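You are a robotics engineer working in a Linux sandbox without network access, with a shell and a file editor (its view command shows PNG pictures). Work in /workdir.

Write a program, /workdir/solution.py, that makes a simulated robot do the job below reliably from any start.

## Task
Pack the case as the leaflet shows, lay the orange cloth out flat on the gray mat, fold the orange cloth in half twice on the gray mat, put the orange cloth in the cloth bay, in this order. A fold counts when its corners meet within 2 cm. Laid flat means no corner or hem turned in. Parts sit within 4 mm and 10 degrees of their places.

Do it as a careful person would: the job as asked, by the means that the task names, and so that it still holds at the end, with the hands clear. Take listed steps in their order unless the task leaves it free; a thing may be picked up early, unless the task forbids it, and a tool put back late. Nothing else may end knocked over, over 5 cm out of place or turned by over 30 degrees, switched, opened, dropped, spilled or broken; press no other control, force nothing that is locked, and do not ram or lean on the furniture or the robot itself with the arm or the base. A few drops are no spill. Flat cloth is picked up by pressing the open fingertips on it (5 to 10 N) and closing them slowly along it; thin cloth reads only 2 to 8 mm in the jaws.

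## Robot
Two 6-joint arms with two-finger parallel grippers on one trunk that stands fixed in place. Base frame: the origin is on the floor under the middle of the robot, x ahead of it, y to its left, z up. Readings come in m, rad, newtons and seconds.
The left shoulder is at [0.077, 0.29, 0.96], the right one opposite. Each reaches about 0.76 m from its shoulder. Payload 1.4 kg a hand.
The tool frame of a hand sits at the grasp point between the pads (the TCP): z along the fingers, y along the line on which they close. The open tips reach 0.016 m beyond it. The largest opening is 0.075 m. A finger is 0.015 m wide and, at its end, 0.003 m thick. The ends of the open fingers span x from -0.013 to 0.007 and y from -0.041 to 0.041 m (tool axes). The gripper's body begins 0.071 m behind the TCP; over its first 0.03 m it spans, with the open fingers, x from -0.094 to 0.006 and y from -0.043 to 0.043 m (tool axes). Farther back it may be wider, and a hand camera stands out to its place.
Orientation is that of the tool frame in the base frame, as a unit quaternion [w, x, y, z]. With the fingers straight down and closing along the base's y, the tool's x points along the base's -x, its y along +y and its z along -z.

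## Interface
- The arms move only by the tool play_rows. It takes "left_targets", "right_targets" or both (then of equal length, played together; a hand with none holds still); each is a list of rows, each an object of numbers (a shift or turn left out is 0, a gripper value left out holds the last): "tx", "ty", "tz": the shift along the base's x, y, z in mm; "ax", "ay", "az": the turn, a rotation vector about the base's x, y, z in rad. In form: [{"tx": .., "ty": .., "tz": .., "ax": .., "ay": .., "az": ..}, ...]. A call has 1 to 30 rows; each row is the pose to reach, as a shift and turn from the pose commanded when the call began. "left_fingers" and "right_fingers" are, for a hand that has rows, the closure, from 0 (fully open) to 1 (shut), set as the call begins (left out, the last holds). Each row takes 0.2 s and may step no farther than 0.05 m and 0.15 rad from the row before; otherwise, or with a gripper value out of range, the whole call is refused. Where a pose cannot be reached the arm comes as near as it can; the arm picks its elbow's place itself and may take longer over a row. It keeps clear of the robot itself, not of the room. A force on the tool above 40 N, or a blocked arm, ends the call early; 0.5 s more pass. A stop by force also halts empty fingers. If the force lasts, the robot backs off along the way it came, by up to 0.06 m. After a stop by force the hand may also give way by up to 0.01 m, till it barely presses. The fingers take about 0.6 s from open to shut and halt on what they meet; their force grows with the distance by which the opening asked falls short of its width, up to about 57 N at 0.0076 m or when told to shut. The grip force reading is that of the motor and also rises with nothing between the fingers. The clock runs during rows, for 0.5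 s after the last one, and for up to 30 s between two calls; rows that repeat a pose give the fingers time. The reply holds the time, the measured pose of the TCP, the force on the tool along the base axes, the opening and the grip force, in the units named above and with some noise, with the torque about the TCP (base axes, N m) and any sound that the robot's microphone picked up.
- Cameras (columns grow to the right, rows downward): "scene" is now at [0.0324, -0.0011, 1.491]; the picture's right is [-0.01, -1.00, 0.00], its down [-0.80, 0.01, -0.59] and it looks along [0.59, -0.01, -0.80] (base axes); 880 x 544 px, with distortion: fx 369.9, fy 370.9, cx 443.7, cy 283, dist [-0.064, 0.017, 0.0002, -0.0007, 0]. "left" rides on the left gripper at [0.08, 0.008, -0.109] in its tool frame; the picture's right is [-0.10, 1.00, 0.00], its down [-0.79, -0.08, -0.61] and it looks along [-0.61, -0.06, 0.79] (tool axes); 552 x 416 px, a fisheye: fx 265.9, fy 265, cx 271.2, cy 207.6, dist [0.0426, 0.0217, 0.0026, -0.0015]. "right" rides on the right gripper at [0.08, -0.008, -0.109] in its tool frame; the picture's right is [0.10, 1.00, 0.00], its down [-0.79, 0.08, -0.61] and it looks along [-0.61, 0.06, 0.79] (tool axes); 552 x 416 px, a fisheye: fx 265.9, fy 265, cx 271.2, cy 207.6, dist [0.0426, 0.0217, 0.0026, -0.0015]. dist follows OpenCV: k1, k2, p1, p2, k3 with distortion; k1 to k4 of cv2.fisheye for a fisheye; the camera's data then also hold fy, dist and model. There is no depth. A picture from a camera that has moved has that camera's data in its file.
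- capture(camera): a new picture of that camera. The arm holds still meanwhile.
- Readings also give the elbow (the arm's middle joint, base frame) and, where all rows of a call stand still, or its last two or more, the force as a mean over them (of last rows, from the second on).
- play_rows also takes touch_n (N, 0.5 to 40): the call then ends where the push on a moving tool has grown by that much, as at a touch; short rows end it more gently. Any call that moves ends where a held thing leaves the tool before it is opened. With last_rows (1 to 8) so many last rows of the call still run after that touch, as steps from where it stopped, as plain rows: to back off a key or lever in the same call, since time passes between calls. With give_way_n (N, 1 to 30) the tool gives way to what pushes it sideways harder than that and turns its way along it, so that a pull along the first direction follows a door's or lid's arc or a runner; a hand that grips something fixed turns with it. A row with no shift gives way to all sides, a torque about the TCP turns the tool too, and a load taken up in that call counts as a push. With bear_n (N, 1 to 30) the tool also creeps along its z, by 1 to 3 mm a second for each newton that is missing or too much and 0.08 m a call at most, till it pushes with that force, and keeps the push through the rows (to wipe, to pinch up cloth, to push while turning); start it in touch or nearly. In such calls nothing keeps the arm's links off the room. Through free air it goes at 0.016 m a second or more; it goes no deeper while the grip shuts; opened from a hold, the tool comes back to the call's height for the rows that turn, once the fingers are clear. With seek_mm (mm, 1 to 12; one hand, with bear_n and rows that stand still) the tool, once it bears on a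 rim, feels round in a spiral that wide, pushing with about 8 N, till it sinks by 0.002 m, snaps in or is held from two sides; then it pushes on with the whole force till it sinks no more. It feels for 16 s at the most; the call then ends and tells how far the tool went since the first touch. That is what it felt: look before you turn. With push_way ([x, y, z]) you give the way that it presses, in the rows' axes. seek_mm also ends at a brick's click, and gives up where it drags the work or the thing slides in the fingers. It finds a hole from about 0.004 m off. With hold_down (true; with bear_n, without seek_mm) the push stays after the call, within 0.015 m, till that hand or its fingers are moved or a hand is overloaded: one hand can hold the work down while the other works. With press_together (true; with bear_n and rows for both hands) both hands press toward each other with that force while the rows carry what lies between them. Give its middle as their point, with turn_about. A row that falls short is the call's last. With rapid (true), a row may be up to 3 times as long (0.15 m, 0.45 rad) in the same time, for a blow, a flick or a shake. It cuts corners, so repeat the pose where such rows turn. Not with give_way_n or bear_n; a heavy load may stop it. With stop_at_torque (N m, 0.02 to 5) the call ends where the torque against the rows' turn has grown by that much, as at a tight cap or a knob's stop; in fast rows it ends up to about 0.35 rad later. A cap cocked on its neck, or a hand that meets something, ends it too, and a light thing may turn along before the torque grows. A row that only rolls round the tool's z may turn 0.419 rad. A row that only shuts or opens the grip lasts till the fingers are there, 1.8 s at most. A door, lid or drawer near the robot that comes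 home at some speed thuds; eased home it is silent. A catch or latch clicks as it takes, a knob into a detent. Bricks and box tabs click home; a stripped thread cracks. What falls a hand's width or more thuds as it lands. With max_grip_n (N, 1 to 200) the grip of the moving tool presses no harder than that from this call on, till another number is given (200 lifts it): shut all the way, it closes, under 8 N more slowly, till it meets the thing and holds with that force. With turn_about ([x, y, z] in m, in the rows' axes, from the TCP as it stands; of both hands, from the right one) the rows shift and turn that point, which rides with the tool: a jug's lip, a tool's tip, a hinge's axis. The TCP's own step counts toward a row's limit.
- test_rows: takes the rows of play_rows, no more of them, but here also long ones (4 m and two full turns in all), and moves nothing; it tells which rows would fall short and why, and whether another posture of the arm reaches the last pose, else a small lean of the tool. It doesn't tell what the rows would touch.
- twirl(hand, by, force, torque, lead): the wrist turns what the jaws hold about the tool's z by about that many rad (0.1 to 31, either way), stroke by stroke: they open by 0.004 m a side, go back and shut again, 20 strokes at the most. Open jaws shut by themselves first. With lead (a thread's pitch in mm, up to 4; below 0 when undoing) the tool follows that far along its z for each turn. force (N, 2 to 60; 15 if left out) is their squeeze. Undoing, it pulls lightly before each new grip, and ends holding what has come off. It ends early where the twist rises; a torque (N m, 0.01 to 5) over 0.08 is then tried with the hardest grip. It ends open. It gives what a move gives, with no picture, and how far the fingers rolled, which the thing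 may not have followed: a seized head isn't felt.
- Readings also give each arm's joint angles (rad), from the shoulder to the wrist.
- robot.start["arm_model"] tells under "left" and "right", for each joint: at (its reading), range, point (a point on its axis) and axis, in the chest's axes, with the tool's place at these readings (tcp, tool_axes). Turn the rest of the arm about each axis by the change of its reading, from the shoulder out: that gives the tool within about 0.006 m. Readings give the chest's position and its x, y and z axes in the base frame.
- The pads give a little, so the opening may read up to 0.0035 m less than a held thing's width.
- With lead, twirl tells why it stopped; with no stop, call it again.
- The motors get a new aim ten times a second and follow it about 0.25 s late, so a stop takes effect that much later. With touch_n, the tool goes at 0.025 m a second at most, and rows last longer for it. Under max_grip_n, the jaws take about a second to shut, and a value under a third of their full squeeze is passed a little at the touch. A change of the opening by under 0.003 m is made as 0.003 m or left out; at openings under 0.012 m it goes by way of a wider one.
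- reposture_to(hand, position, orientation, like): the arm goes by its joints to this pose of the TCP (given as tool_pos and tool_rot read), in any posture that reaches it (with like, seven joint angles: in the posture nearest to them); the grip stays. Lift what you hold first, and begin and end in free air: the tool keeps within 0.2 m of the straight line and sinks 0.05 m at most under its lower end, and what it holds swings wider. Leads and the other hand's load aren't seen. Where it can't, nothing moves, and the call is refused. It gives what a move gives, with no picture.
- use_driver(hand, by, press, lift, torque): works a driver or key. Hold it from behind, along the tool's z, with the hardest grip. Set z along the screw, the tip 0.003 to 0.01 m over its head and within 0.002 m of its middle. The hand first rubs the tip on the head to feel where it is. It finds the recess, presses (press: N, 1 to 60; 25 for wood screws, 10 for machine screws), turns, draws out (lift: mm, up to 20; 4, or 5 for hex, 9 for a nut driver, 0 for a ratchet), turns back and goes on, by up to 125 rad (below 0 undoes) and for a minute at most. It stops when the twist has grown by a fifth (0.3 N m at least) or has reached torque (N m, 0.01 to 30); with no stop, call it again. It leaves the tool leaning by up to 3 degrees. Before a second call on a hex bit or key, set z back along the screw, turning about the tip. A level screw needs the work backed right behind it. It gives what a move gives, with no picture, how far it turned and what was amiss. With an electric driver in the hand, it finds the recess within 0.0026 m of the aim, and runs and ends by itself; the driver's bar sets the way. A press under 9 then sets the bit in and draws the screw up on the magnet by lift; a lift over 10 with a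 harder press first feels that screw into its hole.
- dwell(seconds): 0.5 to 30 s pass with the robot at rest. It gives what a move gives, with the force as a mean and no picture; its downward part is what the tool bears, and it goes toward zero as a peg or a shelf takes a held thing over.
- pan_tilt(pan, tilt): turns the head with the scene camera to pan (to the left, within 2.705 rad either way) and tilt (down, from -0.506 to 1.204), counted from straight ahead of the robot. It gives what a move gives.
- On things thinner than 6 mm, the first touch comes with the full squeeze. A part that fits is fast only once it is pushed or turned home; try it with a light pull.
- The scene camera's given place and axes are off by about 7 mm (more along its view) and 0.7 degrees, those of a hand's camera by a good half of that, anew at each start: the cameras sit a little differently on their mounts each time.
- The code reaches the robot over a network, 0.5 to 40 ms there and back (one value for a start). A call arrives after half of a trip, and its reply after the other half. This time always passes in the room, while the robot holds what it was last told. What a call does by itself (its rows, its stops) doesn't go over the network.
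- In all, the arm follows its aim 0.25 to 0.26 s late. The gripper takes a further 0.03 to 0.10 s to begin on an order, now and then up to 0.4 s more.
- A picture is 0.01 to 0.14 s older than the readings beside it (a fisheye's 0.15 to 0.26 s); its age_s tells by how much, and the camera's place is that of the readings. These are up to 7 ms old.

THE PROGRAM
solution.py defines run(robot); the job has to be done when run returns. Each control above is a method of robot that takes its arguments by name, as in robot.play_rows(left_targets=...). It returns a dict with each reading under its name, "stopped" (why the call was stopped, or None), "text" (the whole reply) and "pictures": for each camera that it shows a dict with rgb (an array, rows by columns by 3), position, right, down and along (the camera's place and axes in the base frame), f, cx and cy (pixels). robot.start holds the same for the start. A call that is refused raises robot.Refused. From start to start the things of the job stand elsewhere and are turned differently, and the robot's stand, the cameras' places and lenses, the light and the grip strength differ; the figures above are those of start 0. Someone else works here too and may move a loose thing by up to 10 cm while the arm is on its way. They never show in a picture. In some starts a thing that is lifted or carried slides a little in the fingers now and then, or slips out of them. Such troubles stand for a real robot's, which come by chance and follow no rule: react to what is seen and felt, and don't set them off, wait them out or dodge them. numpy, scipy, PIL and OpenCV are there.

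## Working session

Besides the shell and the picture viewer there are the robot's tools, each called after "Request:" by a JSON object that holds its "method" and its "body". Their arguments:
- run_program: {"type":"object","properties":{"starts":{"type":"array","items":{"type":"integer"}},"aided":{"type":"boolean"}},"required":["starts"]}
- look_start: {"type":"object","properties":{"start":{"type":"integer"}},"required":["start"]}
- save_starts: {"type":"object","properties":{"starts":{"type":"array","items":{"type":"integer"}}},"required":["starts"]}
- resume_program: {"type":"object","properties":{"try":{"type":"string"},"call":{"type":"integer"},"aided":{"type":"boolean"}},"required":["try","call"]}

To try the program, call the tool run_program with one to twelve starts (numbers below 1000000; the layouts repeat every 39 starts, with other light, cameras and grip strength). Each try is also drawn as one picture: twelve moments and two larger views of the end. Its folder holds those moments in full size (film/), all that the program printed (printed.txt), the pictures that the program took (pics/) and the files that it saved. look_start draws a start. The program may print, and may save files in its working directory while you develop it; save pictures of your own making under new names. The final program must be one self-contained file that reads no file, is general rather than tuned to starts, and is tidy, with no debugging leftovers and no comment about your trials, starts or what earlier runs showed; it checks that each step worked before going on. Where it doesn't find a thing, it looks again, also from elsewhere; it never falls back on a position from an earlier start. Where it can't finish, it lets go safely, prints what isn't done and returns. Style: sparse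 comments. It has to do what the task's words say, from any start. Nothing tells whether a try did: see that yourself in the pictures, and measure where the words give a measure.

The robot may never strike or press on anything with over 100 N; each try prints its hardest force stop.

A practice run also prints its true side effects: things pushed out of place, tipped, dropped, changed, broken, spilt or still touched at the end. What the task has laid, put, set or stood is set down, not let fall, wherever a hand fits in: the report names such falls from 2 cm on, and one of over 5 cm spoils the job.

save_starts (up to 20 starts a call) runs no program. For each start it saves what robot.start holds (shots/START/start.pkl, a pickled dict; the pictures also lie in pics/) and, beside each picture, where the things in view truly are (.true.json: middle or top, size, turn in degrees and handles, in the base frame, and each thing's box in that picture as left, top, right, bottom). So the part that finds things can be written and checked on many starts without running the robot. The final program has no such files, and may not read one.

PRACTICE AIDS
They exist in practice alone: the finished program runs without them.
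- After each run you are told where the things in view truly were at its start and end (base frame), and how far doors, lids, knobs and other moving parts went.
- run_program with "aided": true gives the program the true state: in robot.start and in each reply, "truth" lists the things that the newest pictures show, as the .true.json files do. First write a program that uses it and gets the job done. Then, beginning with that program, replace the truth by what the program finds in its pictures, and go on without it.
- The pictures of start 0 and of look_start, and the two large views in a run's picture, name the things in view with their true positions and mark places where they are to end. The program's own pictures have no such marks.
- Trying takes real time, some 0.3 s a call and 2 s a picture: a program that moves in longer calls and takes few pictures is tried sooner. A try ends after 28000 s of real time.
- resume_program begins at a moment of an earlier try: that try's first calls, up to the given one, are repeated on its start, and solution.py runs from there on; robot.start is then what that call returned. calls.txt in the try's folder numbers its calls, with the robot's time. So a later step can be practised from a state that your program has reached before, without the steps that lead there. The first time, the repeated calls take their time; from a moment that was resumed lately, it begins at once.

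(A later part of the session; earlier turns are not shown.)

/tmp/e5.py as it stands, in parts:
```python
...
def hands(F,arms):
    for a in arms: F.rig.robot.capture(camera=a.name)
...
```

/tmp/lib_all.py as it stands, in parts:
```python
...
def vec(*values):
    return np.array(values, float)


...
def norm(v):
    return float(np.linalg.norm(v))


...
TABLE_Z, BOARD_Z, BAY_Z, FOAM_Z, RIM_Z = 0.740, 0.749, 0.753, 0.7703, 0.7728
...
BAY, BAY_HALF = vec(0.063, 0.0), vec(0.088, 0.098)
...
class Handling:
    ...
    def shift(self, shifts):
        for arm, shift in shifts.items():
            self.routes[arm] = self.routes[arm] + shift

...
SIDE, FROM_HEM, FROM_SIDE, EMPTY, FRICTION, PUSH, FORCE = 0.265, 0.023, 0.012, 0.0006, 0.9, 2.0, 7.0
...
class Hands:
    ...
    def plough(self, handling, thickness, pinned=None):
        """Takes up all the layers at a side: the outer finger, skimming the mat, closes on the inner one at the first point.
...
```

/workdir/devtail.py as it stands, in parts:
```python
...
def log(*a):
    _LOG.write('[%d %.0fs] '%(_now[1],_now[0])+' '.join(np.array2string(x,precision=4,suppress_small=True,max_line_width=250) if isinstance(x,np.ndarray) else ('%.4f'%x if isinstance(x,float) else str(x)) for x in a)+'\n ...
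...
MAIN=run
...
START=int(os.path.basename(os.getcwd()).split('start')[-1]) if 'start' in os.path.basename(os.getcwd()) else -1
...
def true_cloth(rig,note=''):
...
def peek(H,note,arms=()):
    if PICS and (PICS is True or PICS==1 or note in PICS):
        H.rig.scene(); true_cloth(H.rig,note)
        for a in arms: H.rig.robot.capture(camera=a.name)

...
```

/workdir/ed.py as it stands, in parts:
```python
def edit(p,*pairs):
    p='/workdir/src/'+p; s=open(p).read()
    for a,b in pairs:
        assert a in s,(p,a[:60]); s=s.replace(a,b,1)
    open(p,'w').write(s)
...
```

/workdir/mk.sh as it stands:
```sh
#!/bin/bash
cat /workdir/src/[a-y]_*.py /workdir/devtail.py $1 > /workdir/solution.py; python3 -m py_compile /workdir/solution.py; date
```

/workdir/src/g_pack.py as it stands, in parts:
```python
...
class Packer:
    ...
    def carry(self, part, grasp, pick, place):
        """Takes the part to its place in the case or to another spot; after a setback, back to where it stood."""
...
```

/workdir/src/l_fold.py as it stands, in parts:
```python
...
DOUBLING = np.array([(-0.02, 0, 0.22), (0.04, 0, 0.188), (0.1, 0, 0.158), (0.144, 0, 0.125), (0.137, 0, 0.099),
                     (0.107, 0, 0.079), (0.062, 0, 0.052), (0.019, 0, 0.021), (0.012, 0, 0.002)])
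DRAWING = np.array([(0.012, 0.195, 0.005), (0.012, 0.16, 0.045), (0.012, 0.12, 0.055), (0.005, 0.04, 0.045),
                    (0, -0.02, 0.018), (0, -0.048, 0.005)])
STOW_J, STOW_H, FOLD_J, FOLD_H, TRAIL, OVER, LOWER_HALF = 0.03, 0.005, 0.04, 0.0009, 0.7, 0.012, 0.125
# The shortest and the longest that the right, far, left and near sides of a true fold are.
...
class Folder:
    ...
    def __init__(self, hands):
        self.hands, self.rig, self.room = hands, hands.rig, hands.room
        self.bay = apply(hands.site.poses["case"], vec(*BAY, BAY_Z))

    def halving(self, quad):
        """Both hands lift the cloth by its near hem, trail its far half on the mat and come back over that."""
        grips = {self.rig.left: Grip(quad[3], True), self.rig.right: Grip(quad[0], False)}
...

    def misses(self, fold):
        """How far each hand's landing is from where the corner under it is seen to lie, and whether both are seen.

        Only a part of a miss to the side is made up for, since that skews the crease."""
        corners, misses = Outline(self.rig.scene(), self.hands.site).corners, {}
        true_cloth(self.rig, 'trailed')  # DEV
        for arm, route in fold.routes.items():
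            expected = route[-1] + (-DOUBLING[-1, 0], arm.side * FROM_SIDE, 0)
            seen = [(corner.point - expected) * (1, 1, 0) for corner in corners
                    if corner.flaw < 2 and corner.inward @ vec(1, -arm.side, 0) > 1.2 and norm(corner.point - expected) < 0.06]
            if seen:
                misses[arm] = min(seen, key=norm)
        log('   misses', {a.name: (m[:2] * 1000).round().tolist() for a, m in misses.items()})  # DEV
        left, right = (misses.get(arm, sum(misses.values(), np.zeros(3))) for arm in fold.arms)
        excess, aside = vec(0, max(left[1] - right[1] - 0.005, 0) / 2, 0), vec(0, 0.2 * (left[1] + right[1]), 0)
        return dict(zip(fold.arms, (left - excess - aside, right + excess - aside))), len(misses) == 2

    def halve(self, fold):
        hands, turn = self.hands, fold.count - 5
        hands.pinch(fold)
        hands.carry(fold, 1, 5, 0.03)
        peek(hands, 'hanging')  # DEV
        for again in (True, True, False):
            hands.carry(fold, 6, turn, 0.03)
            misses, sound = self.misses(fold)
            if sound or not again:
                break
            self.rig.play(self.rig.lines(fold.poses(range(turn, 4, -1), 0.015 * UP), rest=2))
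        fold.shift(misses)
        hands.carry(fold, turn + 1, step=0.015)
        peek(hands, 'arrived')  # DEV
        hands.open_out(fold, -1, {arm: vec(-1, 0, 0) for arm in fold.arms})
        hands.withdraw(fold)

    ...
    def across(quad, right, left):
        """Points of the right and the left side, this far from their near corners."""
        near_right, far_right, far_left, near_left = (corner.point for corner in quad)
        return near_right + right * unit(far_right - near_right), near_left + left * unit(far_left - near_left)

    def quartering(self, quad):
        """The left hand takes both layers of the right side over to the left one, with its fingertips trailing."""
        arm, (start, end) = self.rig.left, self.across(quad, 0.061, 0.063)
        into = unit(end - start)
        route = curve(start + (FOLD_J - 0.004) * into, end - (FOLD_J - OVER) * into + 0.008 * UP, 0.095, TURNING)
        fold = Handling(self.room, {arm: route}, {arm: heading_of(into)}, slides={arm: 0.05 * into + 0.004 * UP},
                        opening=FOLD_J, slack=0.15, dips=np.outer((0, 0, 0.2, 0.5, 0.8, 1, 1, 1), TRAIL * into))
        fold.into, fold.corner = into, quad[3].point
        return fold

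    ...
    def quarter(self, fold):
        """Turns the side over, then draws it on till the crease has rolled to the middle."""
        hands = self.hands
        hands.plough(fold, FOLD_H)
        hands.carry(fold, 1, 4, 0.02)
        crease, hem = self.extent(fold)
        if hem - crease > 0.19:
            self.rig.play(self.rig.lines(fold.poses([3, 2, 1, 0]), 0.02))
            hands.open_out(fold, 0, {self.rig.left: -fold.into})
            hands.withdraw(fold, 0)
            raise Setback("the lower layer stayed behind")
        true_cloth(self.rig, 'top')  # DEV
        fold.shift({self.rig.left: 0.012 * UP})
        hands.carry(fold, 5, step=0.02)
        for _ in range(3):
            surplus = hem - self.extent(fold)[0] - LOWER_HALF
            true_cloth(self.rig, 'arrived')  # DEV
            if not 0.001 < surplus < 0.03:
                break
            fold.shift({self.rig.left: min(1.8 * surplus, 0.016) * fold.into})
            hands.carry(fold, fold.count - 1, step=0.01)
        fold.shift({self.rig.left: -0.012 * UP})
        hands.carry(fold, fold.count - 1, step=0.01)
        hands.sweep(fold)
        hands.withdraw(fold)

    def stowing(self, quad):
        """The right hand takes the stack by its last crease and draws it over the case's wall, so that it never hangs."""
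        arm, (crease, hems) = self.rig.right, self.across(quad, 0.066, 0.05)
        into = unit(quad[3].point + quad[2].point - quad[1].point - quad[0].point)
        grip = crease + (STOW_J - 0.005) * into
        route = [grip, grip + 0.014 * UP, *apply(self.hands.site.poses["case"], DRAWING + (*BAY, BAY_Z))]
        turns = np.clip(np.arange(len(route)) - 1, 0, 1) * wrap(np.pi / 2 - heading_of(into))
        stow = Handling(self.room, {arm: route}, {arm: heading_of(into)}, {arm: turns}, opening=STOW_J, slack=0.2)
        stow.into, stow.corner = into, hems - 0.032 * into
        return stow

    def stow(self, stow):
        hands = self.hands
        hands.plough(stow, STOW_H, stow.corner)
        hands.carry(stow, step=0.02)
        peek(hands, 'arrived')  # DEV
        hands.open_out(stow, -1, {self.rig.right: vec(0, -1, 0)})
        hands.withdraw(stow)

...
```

```bash
cd /workdir; cat > e_tmp.py <<'E'
from ed import *
edit('l_fold.py',
('''    def misses(self, fold):
        """How far each hand's landing is from where the corner under it is seen to lie, and whether both are seen.

        Only a part of a miss to the side is made up for, since that skews the crease."""
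''','''    def misses(self, fold, lead, reach):
        """How far each hand's landing is from its place, this far ahead of the corner under it, and whether both are seen."""
'''),
("expected = route[-1] + (-DOUBLING[-1, 0], arm.side * FROM_SIDE, 0)","expected = route[-1] + (-lead, arm.side * FROM_SIDE, 0)"),
("norm(corner.point - expected) < 0.06]","norm(corner.point - expected) < reach]"),
("true_cloth(self.rig, 'trailed')  # DEV","true_cloth(self.rig, 'trailed' if reach > 0.04 else 'late')  # DEV"),
('''        excess, aside = vec(0, max(left[1] - right[1] - 0.005, 0) / 2, 0), vec(0, 0.2 * (left[1] + right[1]), 0)
        return dict(zip(fold.arms, (left - excess - aside, right + excess - aside))), len(misses) == 2
''','''        excess = vec(0, max(left[1] - right[1] - 0.003, 0) / 2, 0)
        return dict(zip(fold.arms, (left - excess, right + excess))), len(misses) == 2
'''),
('''    def halve(self, fold):
''','''    def halve(self, fold):
        """The trailing corners slide back as the cloth doubles over, so they are looked at before that and after it."""
'''),
("misses, sound = self.misses(fold)","misses, sound = self.misses(fold, DOUBLING[-1, 0], 0.06)"),
('''        hands.carry(fold, turn + 1, step=0.015)
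''','''        hands.carry(fold, turn + 1, turn + 2, 0.015)
        fold.shift({arm: np.clip(miss, -0.01, 0.01) for arm, miss in self.misses(fold, LEAD, 0.03)[0].items()})
        hands.carry(fold, turn + 3, step=0.015)
'''),
("(0.062, 0, 0.052), (0.019, 0, 0.021), (0.012, 0, 0.002)])","(0.066, 0, 0.052), (0.023, 0, 0.021), (0.016, 0, 0.002)])\nLEAD, STOW_G = 0.031, [0.066]"),
("self.across(quad, 0.061, 0.063)","self.across(quad, 0.061, 0.061)"),
("hands.plough(fold, FOLD_H)","hands.plough(fold, next(self.pair))"),
("hands.plough(stow, STOW_H, stow.corner)\n        hands.carry(stow, step=0.02)",
 "hands.plough(stow, next(self.stack), stow.corner)\n        for k in range(2, stow.count): hands.carry(stow, k - (k == 2), k, 0.02); peek(hands, 'way')  # DEV\n        hands.carry(stow, stow.count - 1, step=0.02)"),
("self.across(quad, 0.066, 0.05)","self.across(quad, STOW_G[0], 0.05)"),
("DRAWING + (*BAY, BAY_Z))]","DRAWING + (*BAY, BAY_Z) + (STOW_G[0] - 0.066, 0, 0))]"),
('''vec(*BAY, BAY_Z))

''','''vec(*BAY, BAY_Z))
        self.pair = self.stack = None

'''),
('''        hands, turn = self.hands, fold.count - 5
''','''        hands, turn = self.hands, fold.count - 5
        self.pair, self.stack = itertools.cycle(PAIR), itertools.cycle(STACK)
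'''),
("STOW_J, STOW_H, FOLD_J, FOLD_H, TRAIL, OVER, LOWER_HALF = 0.03, 0.005, 0.04, 0.0009, 0.7, 0.012, 0.125",
 "STOW_J, FOLD_J, TRAIL, OVER, LOWER_HALF = 0.03, 0.04, 0.7, 0.012, 0.125\n# How thick two and four layers are taken to be, at the first try to grip them and at the next ones.\nPAIR, STACK = (0.0009, 0.0016, 0.0003), (0.005, 0.0032, 0.002)"),
)
E
python3 e_tmp.py; cat /tmp/full.py; grep -n "BAY\b\|BAY_HALF" src/*.py | head; cat src/g_pack.py
```

```text
PICS=('arrived','shut')
LIMIT=520
def experiment(robot): MAIN(robot); log('END')
src/b_edges.py:189:BAY, BAY_HALF = vec(0.063, 0.0), vec(0.088, 0.098)
src/b_edges.py:268:        return np.where((np.abs(own - BAY) < BAY_HALF).all(-1), BAY_Z, z)
src/l_fold.py:29:        self.bay = apply(hands.site.poses["case"], vec(*BAY, BAY_Z))
src/l_fold.py:136:        route = [grip, grip + 0.014 * UP, *apply(self.hands.site.poses["case"], DRAWING + (*BAY, BAY_Z) + (STOW_G[0] - 0.066, 0, 0))]
src/l_fold.py:159:        own = apply(inverse(self.hands.site.poses["case"]), outline.rim)[:, :2] - BAY
src/l_fold.py:163:        return bool(np.all(np.abs(own) < BAY_HALF + 0.004) and quad and sides_of(quad)[3] < 0.143)


POCKET_DEPTH = 0.0173
# The leaflet's steps: part, its place in the case, its turn there, the height at which it starts to go in.
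LEAFLET = [
    [("splicing roll", (*SHORT_PEG[:2], FOAM_Z), 0.0, SHORT_PEG[2]),
     ("red leader roll", (*TALL_PEG[:2], FOAM_Z), 0.0, TALL_PEG[2]),
     ("splicing block", (*SLOT, FOAM_Z - POCKET_DEPTH), np.pi / 2, FOAM_Z)],
    [("oil bottle", (*POCKETS["oil bottle"][:2], FOAM_Z - POCKET_DEPTH), 0.0, FOAM_Z),
     ("head brush", (*POCKETS["head brush"][:2], FOAM_Z - POCKET_DEPTH), 0.0, FOAM_Z),
     ("green leader roll", (*TALL_PEG[:2], FOAM_Z + 0.016), 0.0, TALL_PEG[2])],
    [("swab tube", (*POCKETS["swab tube"][:2], FOAM_Z - POCKET_DEPTH), 0.0, FOAM_Z),
     ("cleaner bottle", (*POCKETS["cleaner bottle"][:2], FOAM_Z - POCKET_DEPTH), 0.0, FOAM_Z)]]
SURE, OUTLINED, LET_GO = 0.72, 0.31, 0.002
# Where to aim beside a part's place, try after try, in mm along the tool's x and y.
TRIES = ((0, 0), (0, 0), (-1.3, 0), (1.3, 0), (-2.6, 0), (2.6, 0), (0, 1.2), (0, -1.2))


class Part:
    def __init__(self, name, place, turn, mouth):
        self.name, self.shape, self.place, self.mouth = name, SHAPES[name], pose(place, rot_z(turn)), mouth
        self.T, self.packed = None, False

    @property
    def centre(self):
        return apply(self.T, self.shape.height / 2 * UP)

    @property
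    def upright(self):
        return self.T[2, 2] > 0.8

    def body(self, T=None):
        return apply(self.T if T is None else T, self.shape.hull)


class Setback(Exception):
    """An attempt that failed and can be made again."""


class Packer:
    """Packs the parts into the case with the right arm."""

    def __init__(self, rig):
        self.rig, self.arm, self.site = rig, rig.right, rig.site
        self.steps = [[Part(*row) for row in step] for step in LEAFLET]
        self.parts = [part for step in self.steps for part in step]
        self.held, self.load, self.outline = None, None, None

    def others(self, part=None):
        return [other for other in self.parts if other is not part and other.T is not None]

    def goal(self, part):
        return self.site.poses["case"] @ part.place

    def look(self, part=None, pressing=False):
        """A picture from the hand, with what stands before the given part marked as hiding it."""
        own = [] if part is None else [part.body() if self.load is None else apply(self.arm.T, self.load)]
        view = self.rig.look(self.arm, [other.body()[::4] for other in self.others(part)] + own, pressing)
        return self.hiding(view, part, *own) if own else view

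    def hiding(self, view, part, behind):
        view = copy.copy(view)
        for body in (other.body()[::4] for other in self.others(part)):
            if norm(body.mean(0) - view.eye) < norm(behind.mean(0) - view.eye) and body[:, 2].max() > behind[:, 2].min():
                view.cover(body, 2)
        return view

    def tour(self, stops):
        views = []
        for x, y, yaw in stops:
            self.travel(self.rig.hover(self.arm, apply(self.site.poses["case"], (x, y, 0.95)), yaw), OPEN)
            views.append(self.look())
        return views

    # Finding the parts

    def adopt(self, part, views, spots):
        """Looks for the part at these spots; takes the best sighting that is sure and not inside another part."""
        taken = [other.centre for other in self.others(part)]
        for sighting in seek(views, self.site, part.shape, spots):
            if (sighting.score > SURE and sighting.fit.share > OUTLINED
                    and all(norm(sighting.centre - centre) > 0.015 for centre in taken)):
                part.T, part.packed = sighting.T, False
                log('found', part.name, sighting.centre, 'up', sighting.T[2, 2], sighting.colour, sighting.fit.share)  # DEV
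                if isinstance(part.shape, Block):
                    self.find_groove(part, views)
                return True
        return False

    @staticmethod
    def find_groove(part, views):
        flipped = part.T @ pose(part.shape.height * UP, rot([np.pi, 0, 0]))
        this, other = (part.shape.grooved(views, T) for T in (part.T, flipped))
        if (0.08 if this is None else this) < (0.08 if other is None else other):
            part.T = flipped

    def survey(self, views=None):
        """Finds the parts whose places are not known: beside the case first, then all over the table."""
        near = [(0.06, -0.21, 0.5), (-0.02, -0.25, -0.9), (-0.04, -0.26, 1.2), (-0.06, -0.17, -1.4)]
        wide = [(0.0, -0.02, 0.0), (-0.02, 0.05, 1.0), (0.05, -0.3, -1.4), (0.04, -0.12, 1.4)]
        for stops, spots in (([], table_spots(self.site)), (near, table_spots(self.site)),
                             (wide, np.vstack([table_spots(self.site), table_spots(self.site, (-0.2, 0.16), (-0.11, 0.5))]))):
            if stops or views:
                views = (list(views or []) if stops is not near else []) + self.tour(stops)
                if stops is wide:
                    self.rig.park([self.arm])
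                    self.rig.face(apply(self.site.poses["case"], (0, -0.1, TABLE_Z)))
                    views.append(self.rig.scene())
                for part in self.parts:
                    if part.T is None and not self.sits(part, views):
                        self.adopt(part, views, spots)
            if all(part.T is not None for part in self.parts):
                return

    def keep_track(self, view, point):
        """Forgets the places of the loose parts near this point that are no longer where they were."""
        for other in self.others():
            if not other.packed and norm(other.centre - point) < 0.14:
                colour, sight = (float(v[0]) for v in likeness([view], self.site, other.shape, other.T))
                if sight > 0.8 and colour < 0.0:
                    seen = sight_near([view], self.site, other.shape, other.T)
                    log('not as before', other.name, colour, sight, seen.colour, seen.fit.share, (seen.centre - other.centre) * 1000)  # DEV
                    if seen.fit.share < 0.45 or norm(seen.centre - other.centre) > 0.005:
                        other.T = None

    def sits(self, part, views):
        """Whether the views show the part at its place."""
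        goal = self.goal(part)
        seen = Sighting(views, self.site, part.shape, goal, spread(0.0012, 0.03), above=FOAM_Z)
        log('sits', part.name, gap(goal, seen.T) * 1000, seen.colour, seen.fit.share, seen.sight) if seen.score > 0 else 0  # DEV
        if seen.score > 0.5:
            part.T, part.packed = goal, True
        return seen.score > 0.5

    # Moving

    def travel(self, T, opening=None, then=()):
        """Straight up over all the parts, across to above the pose, and down through it and any further poses."""
        arm, rig = self.arm, self.rig
        for height in CLEAR_Z + np.arange(0.0, 0.1, 0.02):
            start, end = (lifted(P, OPEN, self.load, height) for P in (arm.T, T))
            path = rig.line(arm, [start if arm.ease(start) > -0.06 else lifted(arm.T, OPEN, self.load)], 0.025)
            across = rig.swing(arm, end if arm.ease(end) > -0.06 else lifted(T, OPEN, self.load), start=path[-1])
            if all(norm(gap(P, lifted(P, OPEN, self.load, CLEAR_Z - 0.012))) < 1e-6 for P in map(arm.true_at, across)):
                break
        if opening is not None and opening > arm.width and norm(gap(arm.T, start)) > 0.01:
            self.checked(rig.play({arm: path}))
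            path = []
        path += across + rig.line(arm, [T, *then], 0.02, across[-1])
        self.checked(rig.play({arm: path + path[-1:]}, opening))

    @staticmethod
    def checked(stopped):
        if stopped:
            raise Setback(stopped)

    def plan(self, part, barred=(), aside=False):
        """A grasp and the tool's poses to pick and to place: in the case if it can be, else at a better spot."""
        shape, planner = part.shape, Planner(self.arm, Room(self.site, [p.body()[::3] for p in self.others(part)]))
        planner.barred = list(barred)
        spins = [pose(np.zeros(3), rot_z(angle)) for angle in shape.spins]

        def spots(axes):
            return [(T := self.standing(shape, spot, rot_z(yaw) @ axes),
                     cost + 4 * (norm(T[:2, 2]) - T[:2, 2] @ unit(self.arm.base[:2] - T[:2, 3])))
                    for spot, cost in self.free_spots(part) for yaw in np.arange(12) * np.pi / 6]

        if part.upright:
            ways = (shape, plain_grasps(shape), [part.T @ spin for spin in spins])
            home = [(shifted(self.goal(part), LET_GO * UP) @ spin, 0.0) for spin in spins]
            return (not aside and planner.carry(*ways, home)) or planner.carry(*ways, spots(np.eye(3)))
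        overturned = part.T[2, 2] < -0.8
        lying = rot(np.cross(vec(0, 1, 0) if overturned else unit(part.T[2, :3] * (1, 1, 0)), UP) * np.pi / 2)
        ways = (shape, turning_grasps(shape, part.T), [part.T])
        return ((not overturned and planner.carry(*ways, spots(np.eye(3)), 1.0))
                or planner.carry(*ways, spots(lying), 1.0))

    def standing(self, shape, spot, axes):
        T = pose(spot, axes) @ pose(-shape.height / 2 * UP)
        return shifted(T, (spot[2] - apply(T, shape.hull)[:, 2].min()) * UP)

    def free_spots(self, part):
        """A few level places with room around them, each with a cost."""
        spots = table_spots(self.site, (-0.14, 0.13), (-0.36, 0.07))[::7]
        ring = ring_edge(np.zeros(3), 0.045, ANY, 12)[:, :3]
        level = np.abs(self.site.floor(spots[:, None] + ring) - spots[:, 2:]).max(1) < 0.001
        spots = spots[level & (spots[:, 2] < FOAM_Z)]
        room = np.min([np.linalg.norm((spots - other.centre)[:, :2], axis=1) for other in self.others(part)], 0)
        costs = (20 * np.maximum(0.13 - room, 0) + 1.0 * self.site.within("case", spots, CASE_HALF)
                 + 6 * np.abs(np.linalg.norm((spots - self.arm.base)[:, :2], axis=1) - 0.35))
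        order = np.argsort(costs + 100 * (room < 0.07))
        return [(spots[k], costs[k]) for k in order[apart(spots[order], 0.06, 3)]]

    def choose(self, part, aside=False):
        """A plan that the robot itself finds clear of its own body, or None."""
        barred = []
        while len(barred) < 12 and (found := self.plan(part, barred, aside)):
            blocked = [T for T in found[2:] if not self.rig.reachable(
                self.arm, self.rig.swing(self.arm, lifted(T, OPEN)) + [self.arm.joints_for(T)[0]])]
            log('plan', part.name, found[0], [np.r_[T[:3, 3], np.arccos(-T[2, 2]), np.arctan2(-T[1, 0], -T[0, 0])].round(3).tolist() for T in found[2:]], 'blocked', len(blocked))  # DEV
            if not blocked:
                return (part, *found[1:])
            barred += blocked
        return None

    def next_move(self, part):
        """The plan for this part or, where it is hemmed in, for moving a neighbour aside."""
        for other in sorted(self.others(), key=lambda other: norm(other.centre - part.centre)):
            if not other.packed and norm(other.centre - part.centre) < 0.13:
                if move := self.choose(other, aside=other is not part):
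                    return move
        part.T = None
        raise Setback("no grasp of the %s is in reach" % part.name)

    def pick(self, part, grasp, pick):
        arm, rig = self.arm, self.rig
        top, found = part.body()[:, 2].max(), False
        for height in (CLEAR_Z, top + 0.012):
            high = lifted(pick, OPEN, z=height)
            if height < CLEAR_Z:
                self.checked(rig.move(arm, [high], 0.02, rest=1))
            else:
                self.travel(high, grasp.opening)
            view, known = self.look(part), len(self.others())
            self.keep_track(view, part.centre)
            if len(self.others()) < known:
                raise Setback("a part was moved")
            seen = sight_near([view], self.site, part.shape, part.T)
            log('near', part.name, (seen.centre - part.centre) * 1000, seen.colour, seen.fit.share, seen.sight, view.located)  # DEV
            if seen.score > 0.55 and seen.sight > 0.4:
                T = aligned(seen.T, part.T, part.shape)
                part.T, pick = T, T @ inverse(part.T) @ pick
            found = found or seen.sight < 0.4 or (seen.score > 0.5 and seen.fit.share > 0.2)
        if not found:
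            part.T = None
            raise Setback("the %s is not where it was seen" % part.name)
        self.checked(rig.line_up(arm, pick, 0.0014))
        rig.hold([arm], 0.0, 2)
        log('grip', arm.width, grasp.width, arm.squeeze, gap(pick, arm.T) * 1000)  # DEV
        if not -0.006 < arm.width - grasp.width < 0.004:
            self.let_go(part, grasp.opening)
            raise Setback("the %s was not gripped" % part.name)
        held = inverse(arm.T) @ part.T
        self.keep(part, shifted(held, (0, -apply(held, apply(grasp.T, PAD))[1], 0)))
        self.anchor(part, self.look(part), part.T[2, 3])

    def keep(self, part, held):
        self.held, self.load = held, apply(held, part.shape.hull[::4])

    def anchor(self, part, view, z):
        """Learns how the part sits in the fingers, from a picture in which it rests at a known height."""
        T = view.tool @ self.held
        seen = Sighting([view], self.site, part.shape, shifted(T, (z - T[2, 3]) * UP),
                        spread((0.002, 0.002, 0.0002), (0.003, 0.003, 0.02)))
        log('anchor', part.name, gap(self.held, inverse(view.tool) @ seen.T) * 1000, seen.colour, seen.fit.share, view.located)  # DEV
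        self.keep(part, inverse(view.tool) @ seen.T)
        self.trace(part, view)

    def trace(self, part, view):
        T = view.tool @ self.held
        self.outline = placed(traced(view, part.shape.edges(T, view)), inverse(T))

    def watch(self, part, grasp, pressing=False):
        """Looks whether the part has slid in the fingers since; returns the view."""
        if self.arm.width < grasp.width - 0.007:
            self.let_go(part, OPEN)
            raise Setback("the %s slipped out" % part.name)
        view = self.look(part, pressing)
        if len(self.outline) < 14:
            self.trace(part, view)
        T, axes = view.tool @ self.held, np.kron(np.eye(2), view.tool[:3, :3])
        cov = axes @ spread((0.006, 0.0005, 0.007), (0.01, 0.15, 0.02)) @ axes.T

        def edges_of(P, _):
            return placed(self.outline, P)

        still = Fit([view], edges_of, T, 1e-6 * cov, (2,))
        log('   still', still.share, len(self.outline), view.located)  # DEV
        if still.share < 0.6 and still.expected > 12:
            slid = Fit([view], edges_of, search_pose([view], edges_of, T, cov), cov, (4, 3, 2), T, 0.3)
            log('   slid?', slid.share, gap(self.held, inverse(view.tool) @ slid.T) * 1000)  # DEV
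            if slid.share > max(still.share + 0.25, 0.55):
                self.keep(part, inverse(view.tool) @ slid.T)
        return view

    def let_go(self, part, opening):
        self.rig.hold([self.arm], opening, 2)
        self.load, part.T = None, None
        self.rig.move(self.arm, [shifted(self.arm.T, 0.015 * UP)], 0.008, free=False)
        self.rig.move(self.arm, [lifted(self.arm.T, opening)], 0.025)

    def tool_for(self, part, T, z):
        """The tool's pose that holds the part at this pose, raised or lowered to this height."""
        T = aligned(T, self.arm.T @ self.held, part.shape)
        return shifted(T, (z - T[2, 3]) * UP) @ inverse(self.held)

    def sink(self, depth, rock=0.0):
        """Goes straight on down, rocking the part about its middle if asked."""
        arm = self.arm
        low, pivot = shifted(arm.true_at(arm.aimed), -depth * UP), pose(arm.at - 0.025 * UP)
        turns = [(rock * np.cos(a), rock * np.sin(a), 0) for a in np.arange(9) * np.pi / 2] if rock else []
        self.checked(self.rig.move(arm, [low] + [pivot @ pose(np.zeros(3), rot(turn)) @ inverse(pivot) @ low
                                                 for turn in turns] + [low], 0.004, rest=1, free=False))

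    def enter(self, part, grasp, goal, may_anchor):
        """One try at the mouth of the part's place; tells whether the part went in."""
        arm, rig = self.arm, self.rig
        for _ in range(2):
            self.checked(rig.line_up(arm, self.tool_for(part, goal, part.mouth + 0.003), 0.0009))
            self.watch(part, grasp)
            miss = gap(arm.T, self.tool_for(part, goal, part.mouth + 0.003))
            log('miss', miss * 1000)  # DEV
            if norm(miss[:2]) < 0.001:
                break
        self.sink(0.01 - miss[2])
        log('pushed', gap(arm.T, self.tool_for(part, goal, part.mouth - 0.007)) * 1000, arm.force)  # DEV
        if (arm.T @ self.held)[2, 3] < part.mouth - 0.0055:
            return True
        view = self.watch(part, grasp, pressing=True)
        depth = part.mouth - (view.tool @ self.held)[2, 3]
        log('depth', depth * 1000, gap(view.tool, self.tool_for(part, goal, part.mouth)) * 1000)  # DEV
        if depth < 0.0035 and view.located and may_anchor:
            self.anchor(part, view, part.mouth)
        return depth >= 0.0035

    def seat(self, part, grasp, goal):
        """Lowers the entered part to the bottom; tells whether it got there."""
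        arm = self.arm
        self.sink((arm.true_at(arm.aimed) @ self.held)[2, 3] - goal[2, 3])
        for rock in (0.0, 0.03, 0.06):
            if rock:
                self.sink(0.003, rock)
            height = (self.watch(part, grasp, pressing=True).tool @ self.held)[2, 3] - goal[2, 3]
            log('down', height * 1000, ((arm.T @ self.held)[2, 3] - goal[2, 3]) * 1000, arm.force)  # DEV
            if height < 0.003:
                return True
        return False

    def insert(self, part, grasp, goal):
        arm = self.arm
        self.travel(shifted(goal, (part.mouth + 0.014 - goal[2, 3]) * UP) @ inverse(self.held))
        self.watch(part, grasp)
        for k, (x, y) in enumerate(TRIES):
            aim = shifted(goal, (x * unit(np.cross(arm.T[:3, 1], UP)) + y * arm.T[:3, 1]) / 1000)
            if self.enter(part, grasp, aim, k == 0) and self.seat(part, grasp, goal):
                self.let_go(part, grasp.letting_go)
                if not self.sits(part, [self.look()]):
                    raise Setback("the %s is not at its place" % part.name)
                return
            self.checked(self.rig.move(arm, [self.tool_for(part, aim, part.mouth + 0.008)], 0.008, free=False))
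        raise Setback("the %s does not go in" % part.name)

    def set_down(self, part, grasp, T):
        self.travel(shifted(T, 0.016 * UP) @ inverse(self.held))
        self.watch(part, grasp)
        self.checked(self.rig.line_up(self.arm, self.tool_for(part, T, T[2, 3] + 0.003), 0.002))
        self.sink((self.arm.T @ self.held)[2, 3] - T[2, 3] + 0.001)
        self.let_go(part, grasp.opening)
        part.T = T

    def carry(self, part, grasp, pick, place):
        """Takes the part to its place in the case or to another spot; after a setback, back to where it stood."""
        part.T = pick @ inverse(grasp.T)
        self.pick(part, grasp, pick)
        target, origin = place @ inverse(grasp.T), self.arm.T @ self.held
        try:
            if norm((target - self.goal(part))[:3, 3]) < 2 * LET_GO:
                self.insert(part, grasp, shifted(target, -LET_GO * UP))
            else:
                self.set_down(part, grasp, target)
        finally:
            if self.load is not None:
                self.set_down(part, grasp, origin)

    def pack(self, part):
        for _ in range(12):
            try:
                if any(other.T is None for other in self.parts):
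                    self.survey()
                if part.packed:
                    return
                if part.T is None:
                    raise Setback("the %s was not found" % part.name)
                self.carry(*self.next_move(part))
            except (Setback, Unfinished) as setback:
                log('SETBACK', setback)  # DEV
                print("Trying again:", setback)
                if self.load is not None:
                    break
        if not part.packed:
            raise Unfinished("the %s is not packed" % part.name)

    def strays(self):
        """Looks the packed case over; returns the parts that are missing in it and turn up elsewhere."""
        views = self.tour([(-0.04, -0.09, -0.7), (-0.04, 0.07, 0.7)])
        topmost = {tuple(part.place[:2, 3]): part for part in self.parts}.values()
        missing = [part for part in topmost if not self.sits(part, [self.hiding(view, part, part.body()) for view in views])]
        log('missing', [part.name for part in missing])  # DEV
        for part in missing:
            part.T = None
        self.survey()
        for part in missing:
            if part.T is None:
                part.T = self.goal(part)
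        return [part for part in missing if not part.packed]

    def do(self, views):
        self.survey([view for view in views if getattr(view, "located", True)])
        for part in self.parts:
            self.pack(part)
        for part in self.strays():
            self.pack(part)

    def give_up(self):
        """Sets down what the hand still holds, right where it is."""
        if self.load is not None:
            body = apply(self.arm.T, self.load)
            self.rig.move(self.arm, [shifted(self.arm.T, (self.site.floor(body) - body[:, 2]).max() * UP)], 0.008, free=False)
            self.let_go(self.parts[0], OPEN)


def aligned(T, like, shape):
    """The pose T of a part, spun about its own axis, if it is round, to lie as near as it can to another."""
    if isinstance(shape, Block):
        return T
    own = T[:3, :3].T @ like[:3, :3]
    return T @ pose(np.zeros(3), rot_z(np.arctan2(own[1, 0] - own[0, 1], own[0, 0] + own[1, 1])))
```

```bash
cd /workdir; sed -i 's/^LEAD, STOW_G = 0.031/LEAD, STOW_G = 0.033/' src/l_fold.py; cat > /tmp/full.py <<'E'
PICS=('way','shut')
LIMIT=480
def experiment(robot):
    if START%2: STOW_G[0]=0.042
    MAIN(robot); log('END')
E
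./mk.sh /tmp/full.py
```

```text
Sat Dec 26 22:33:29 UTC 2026
```

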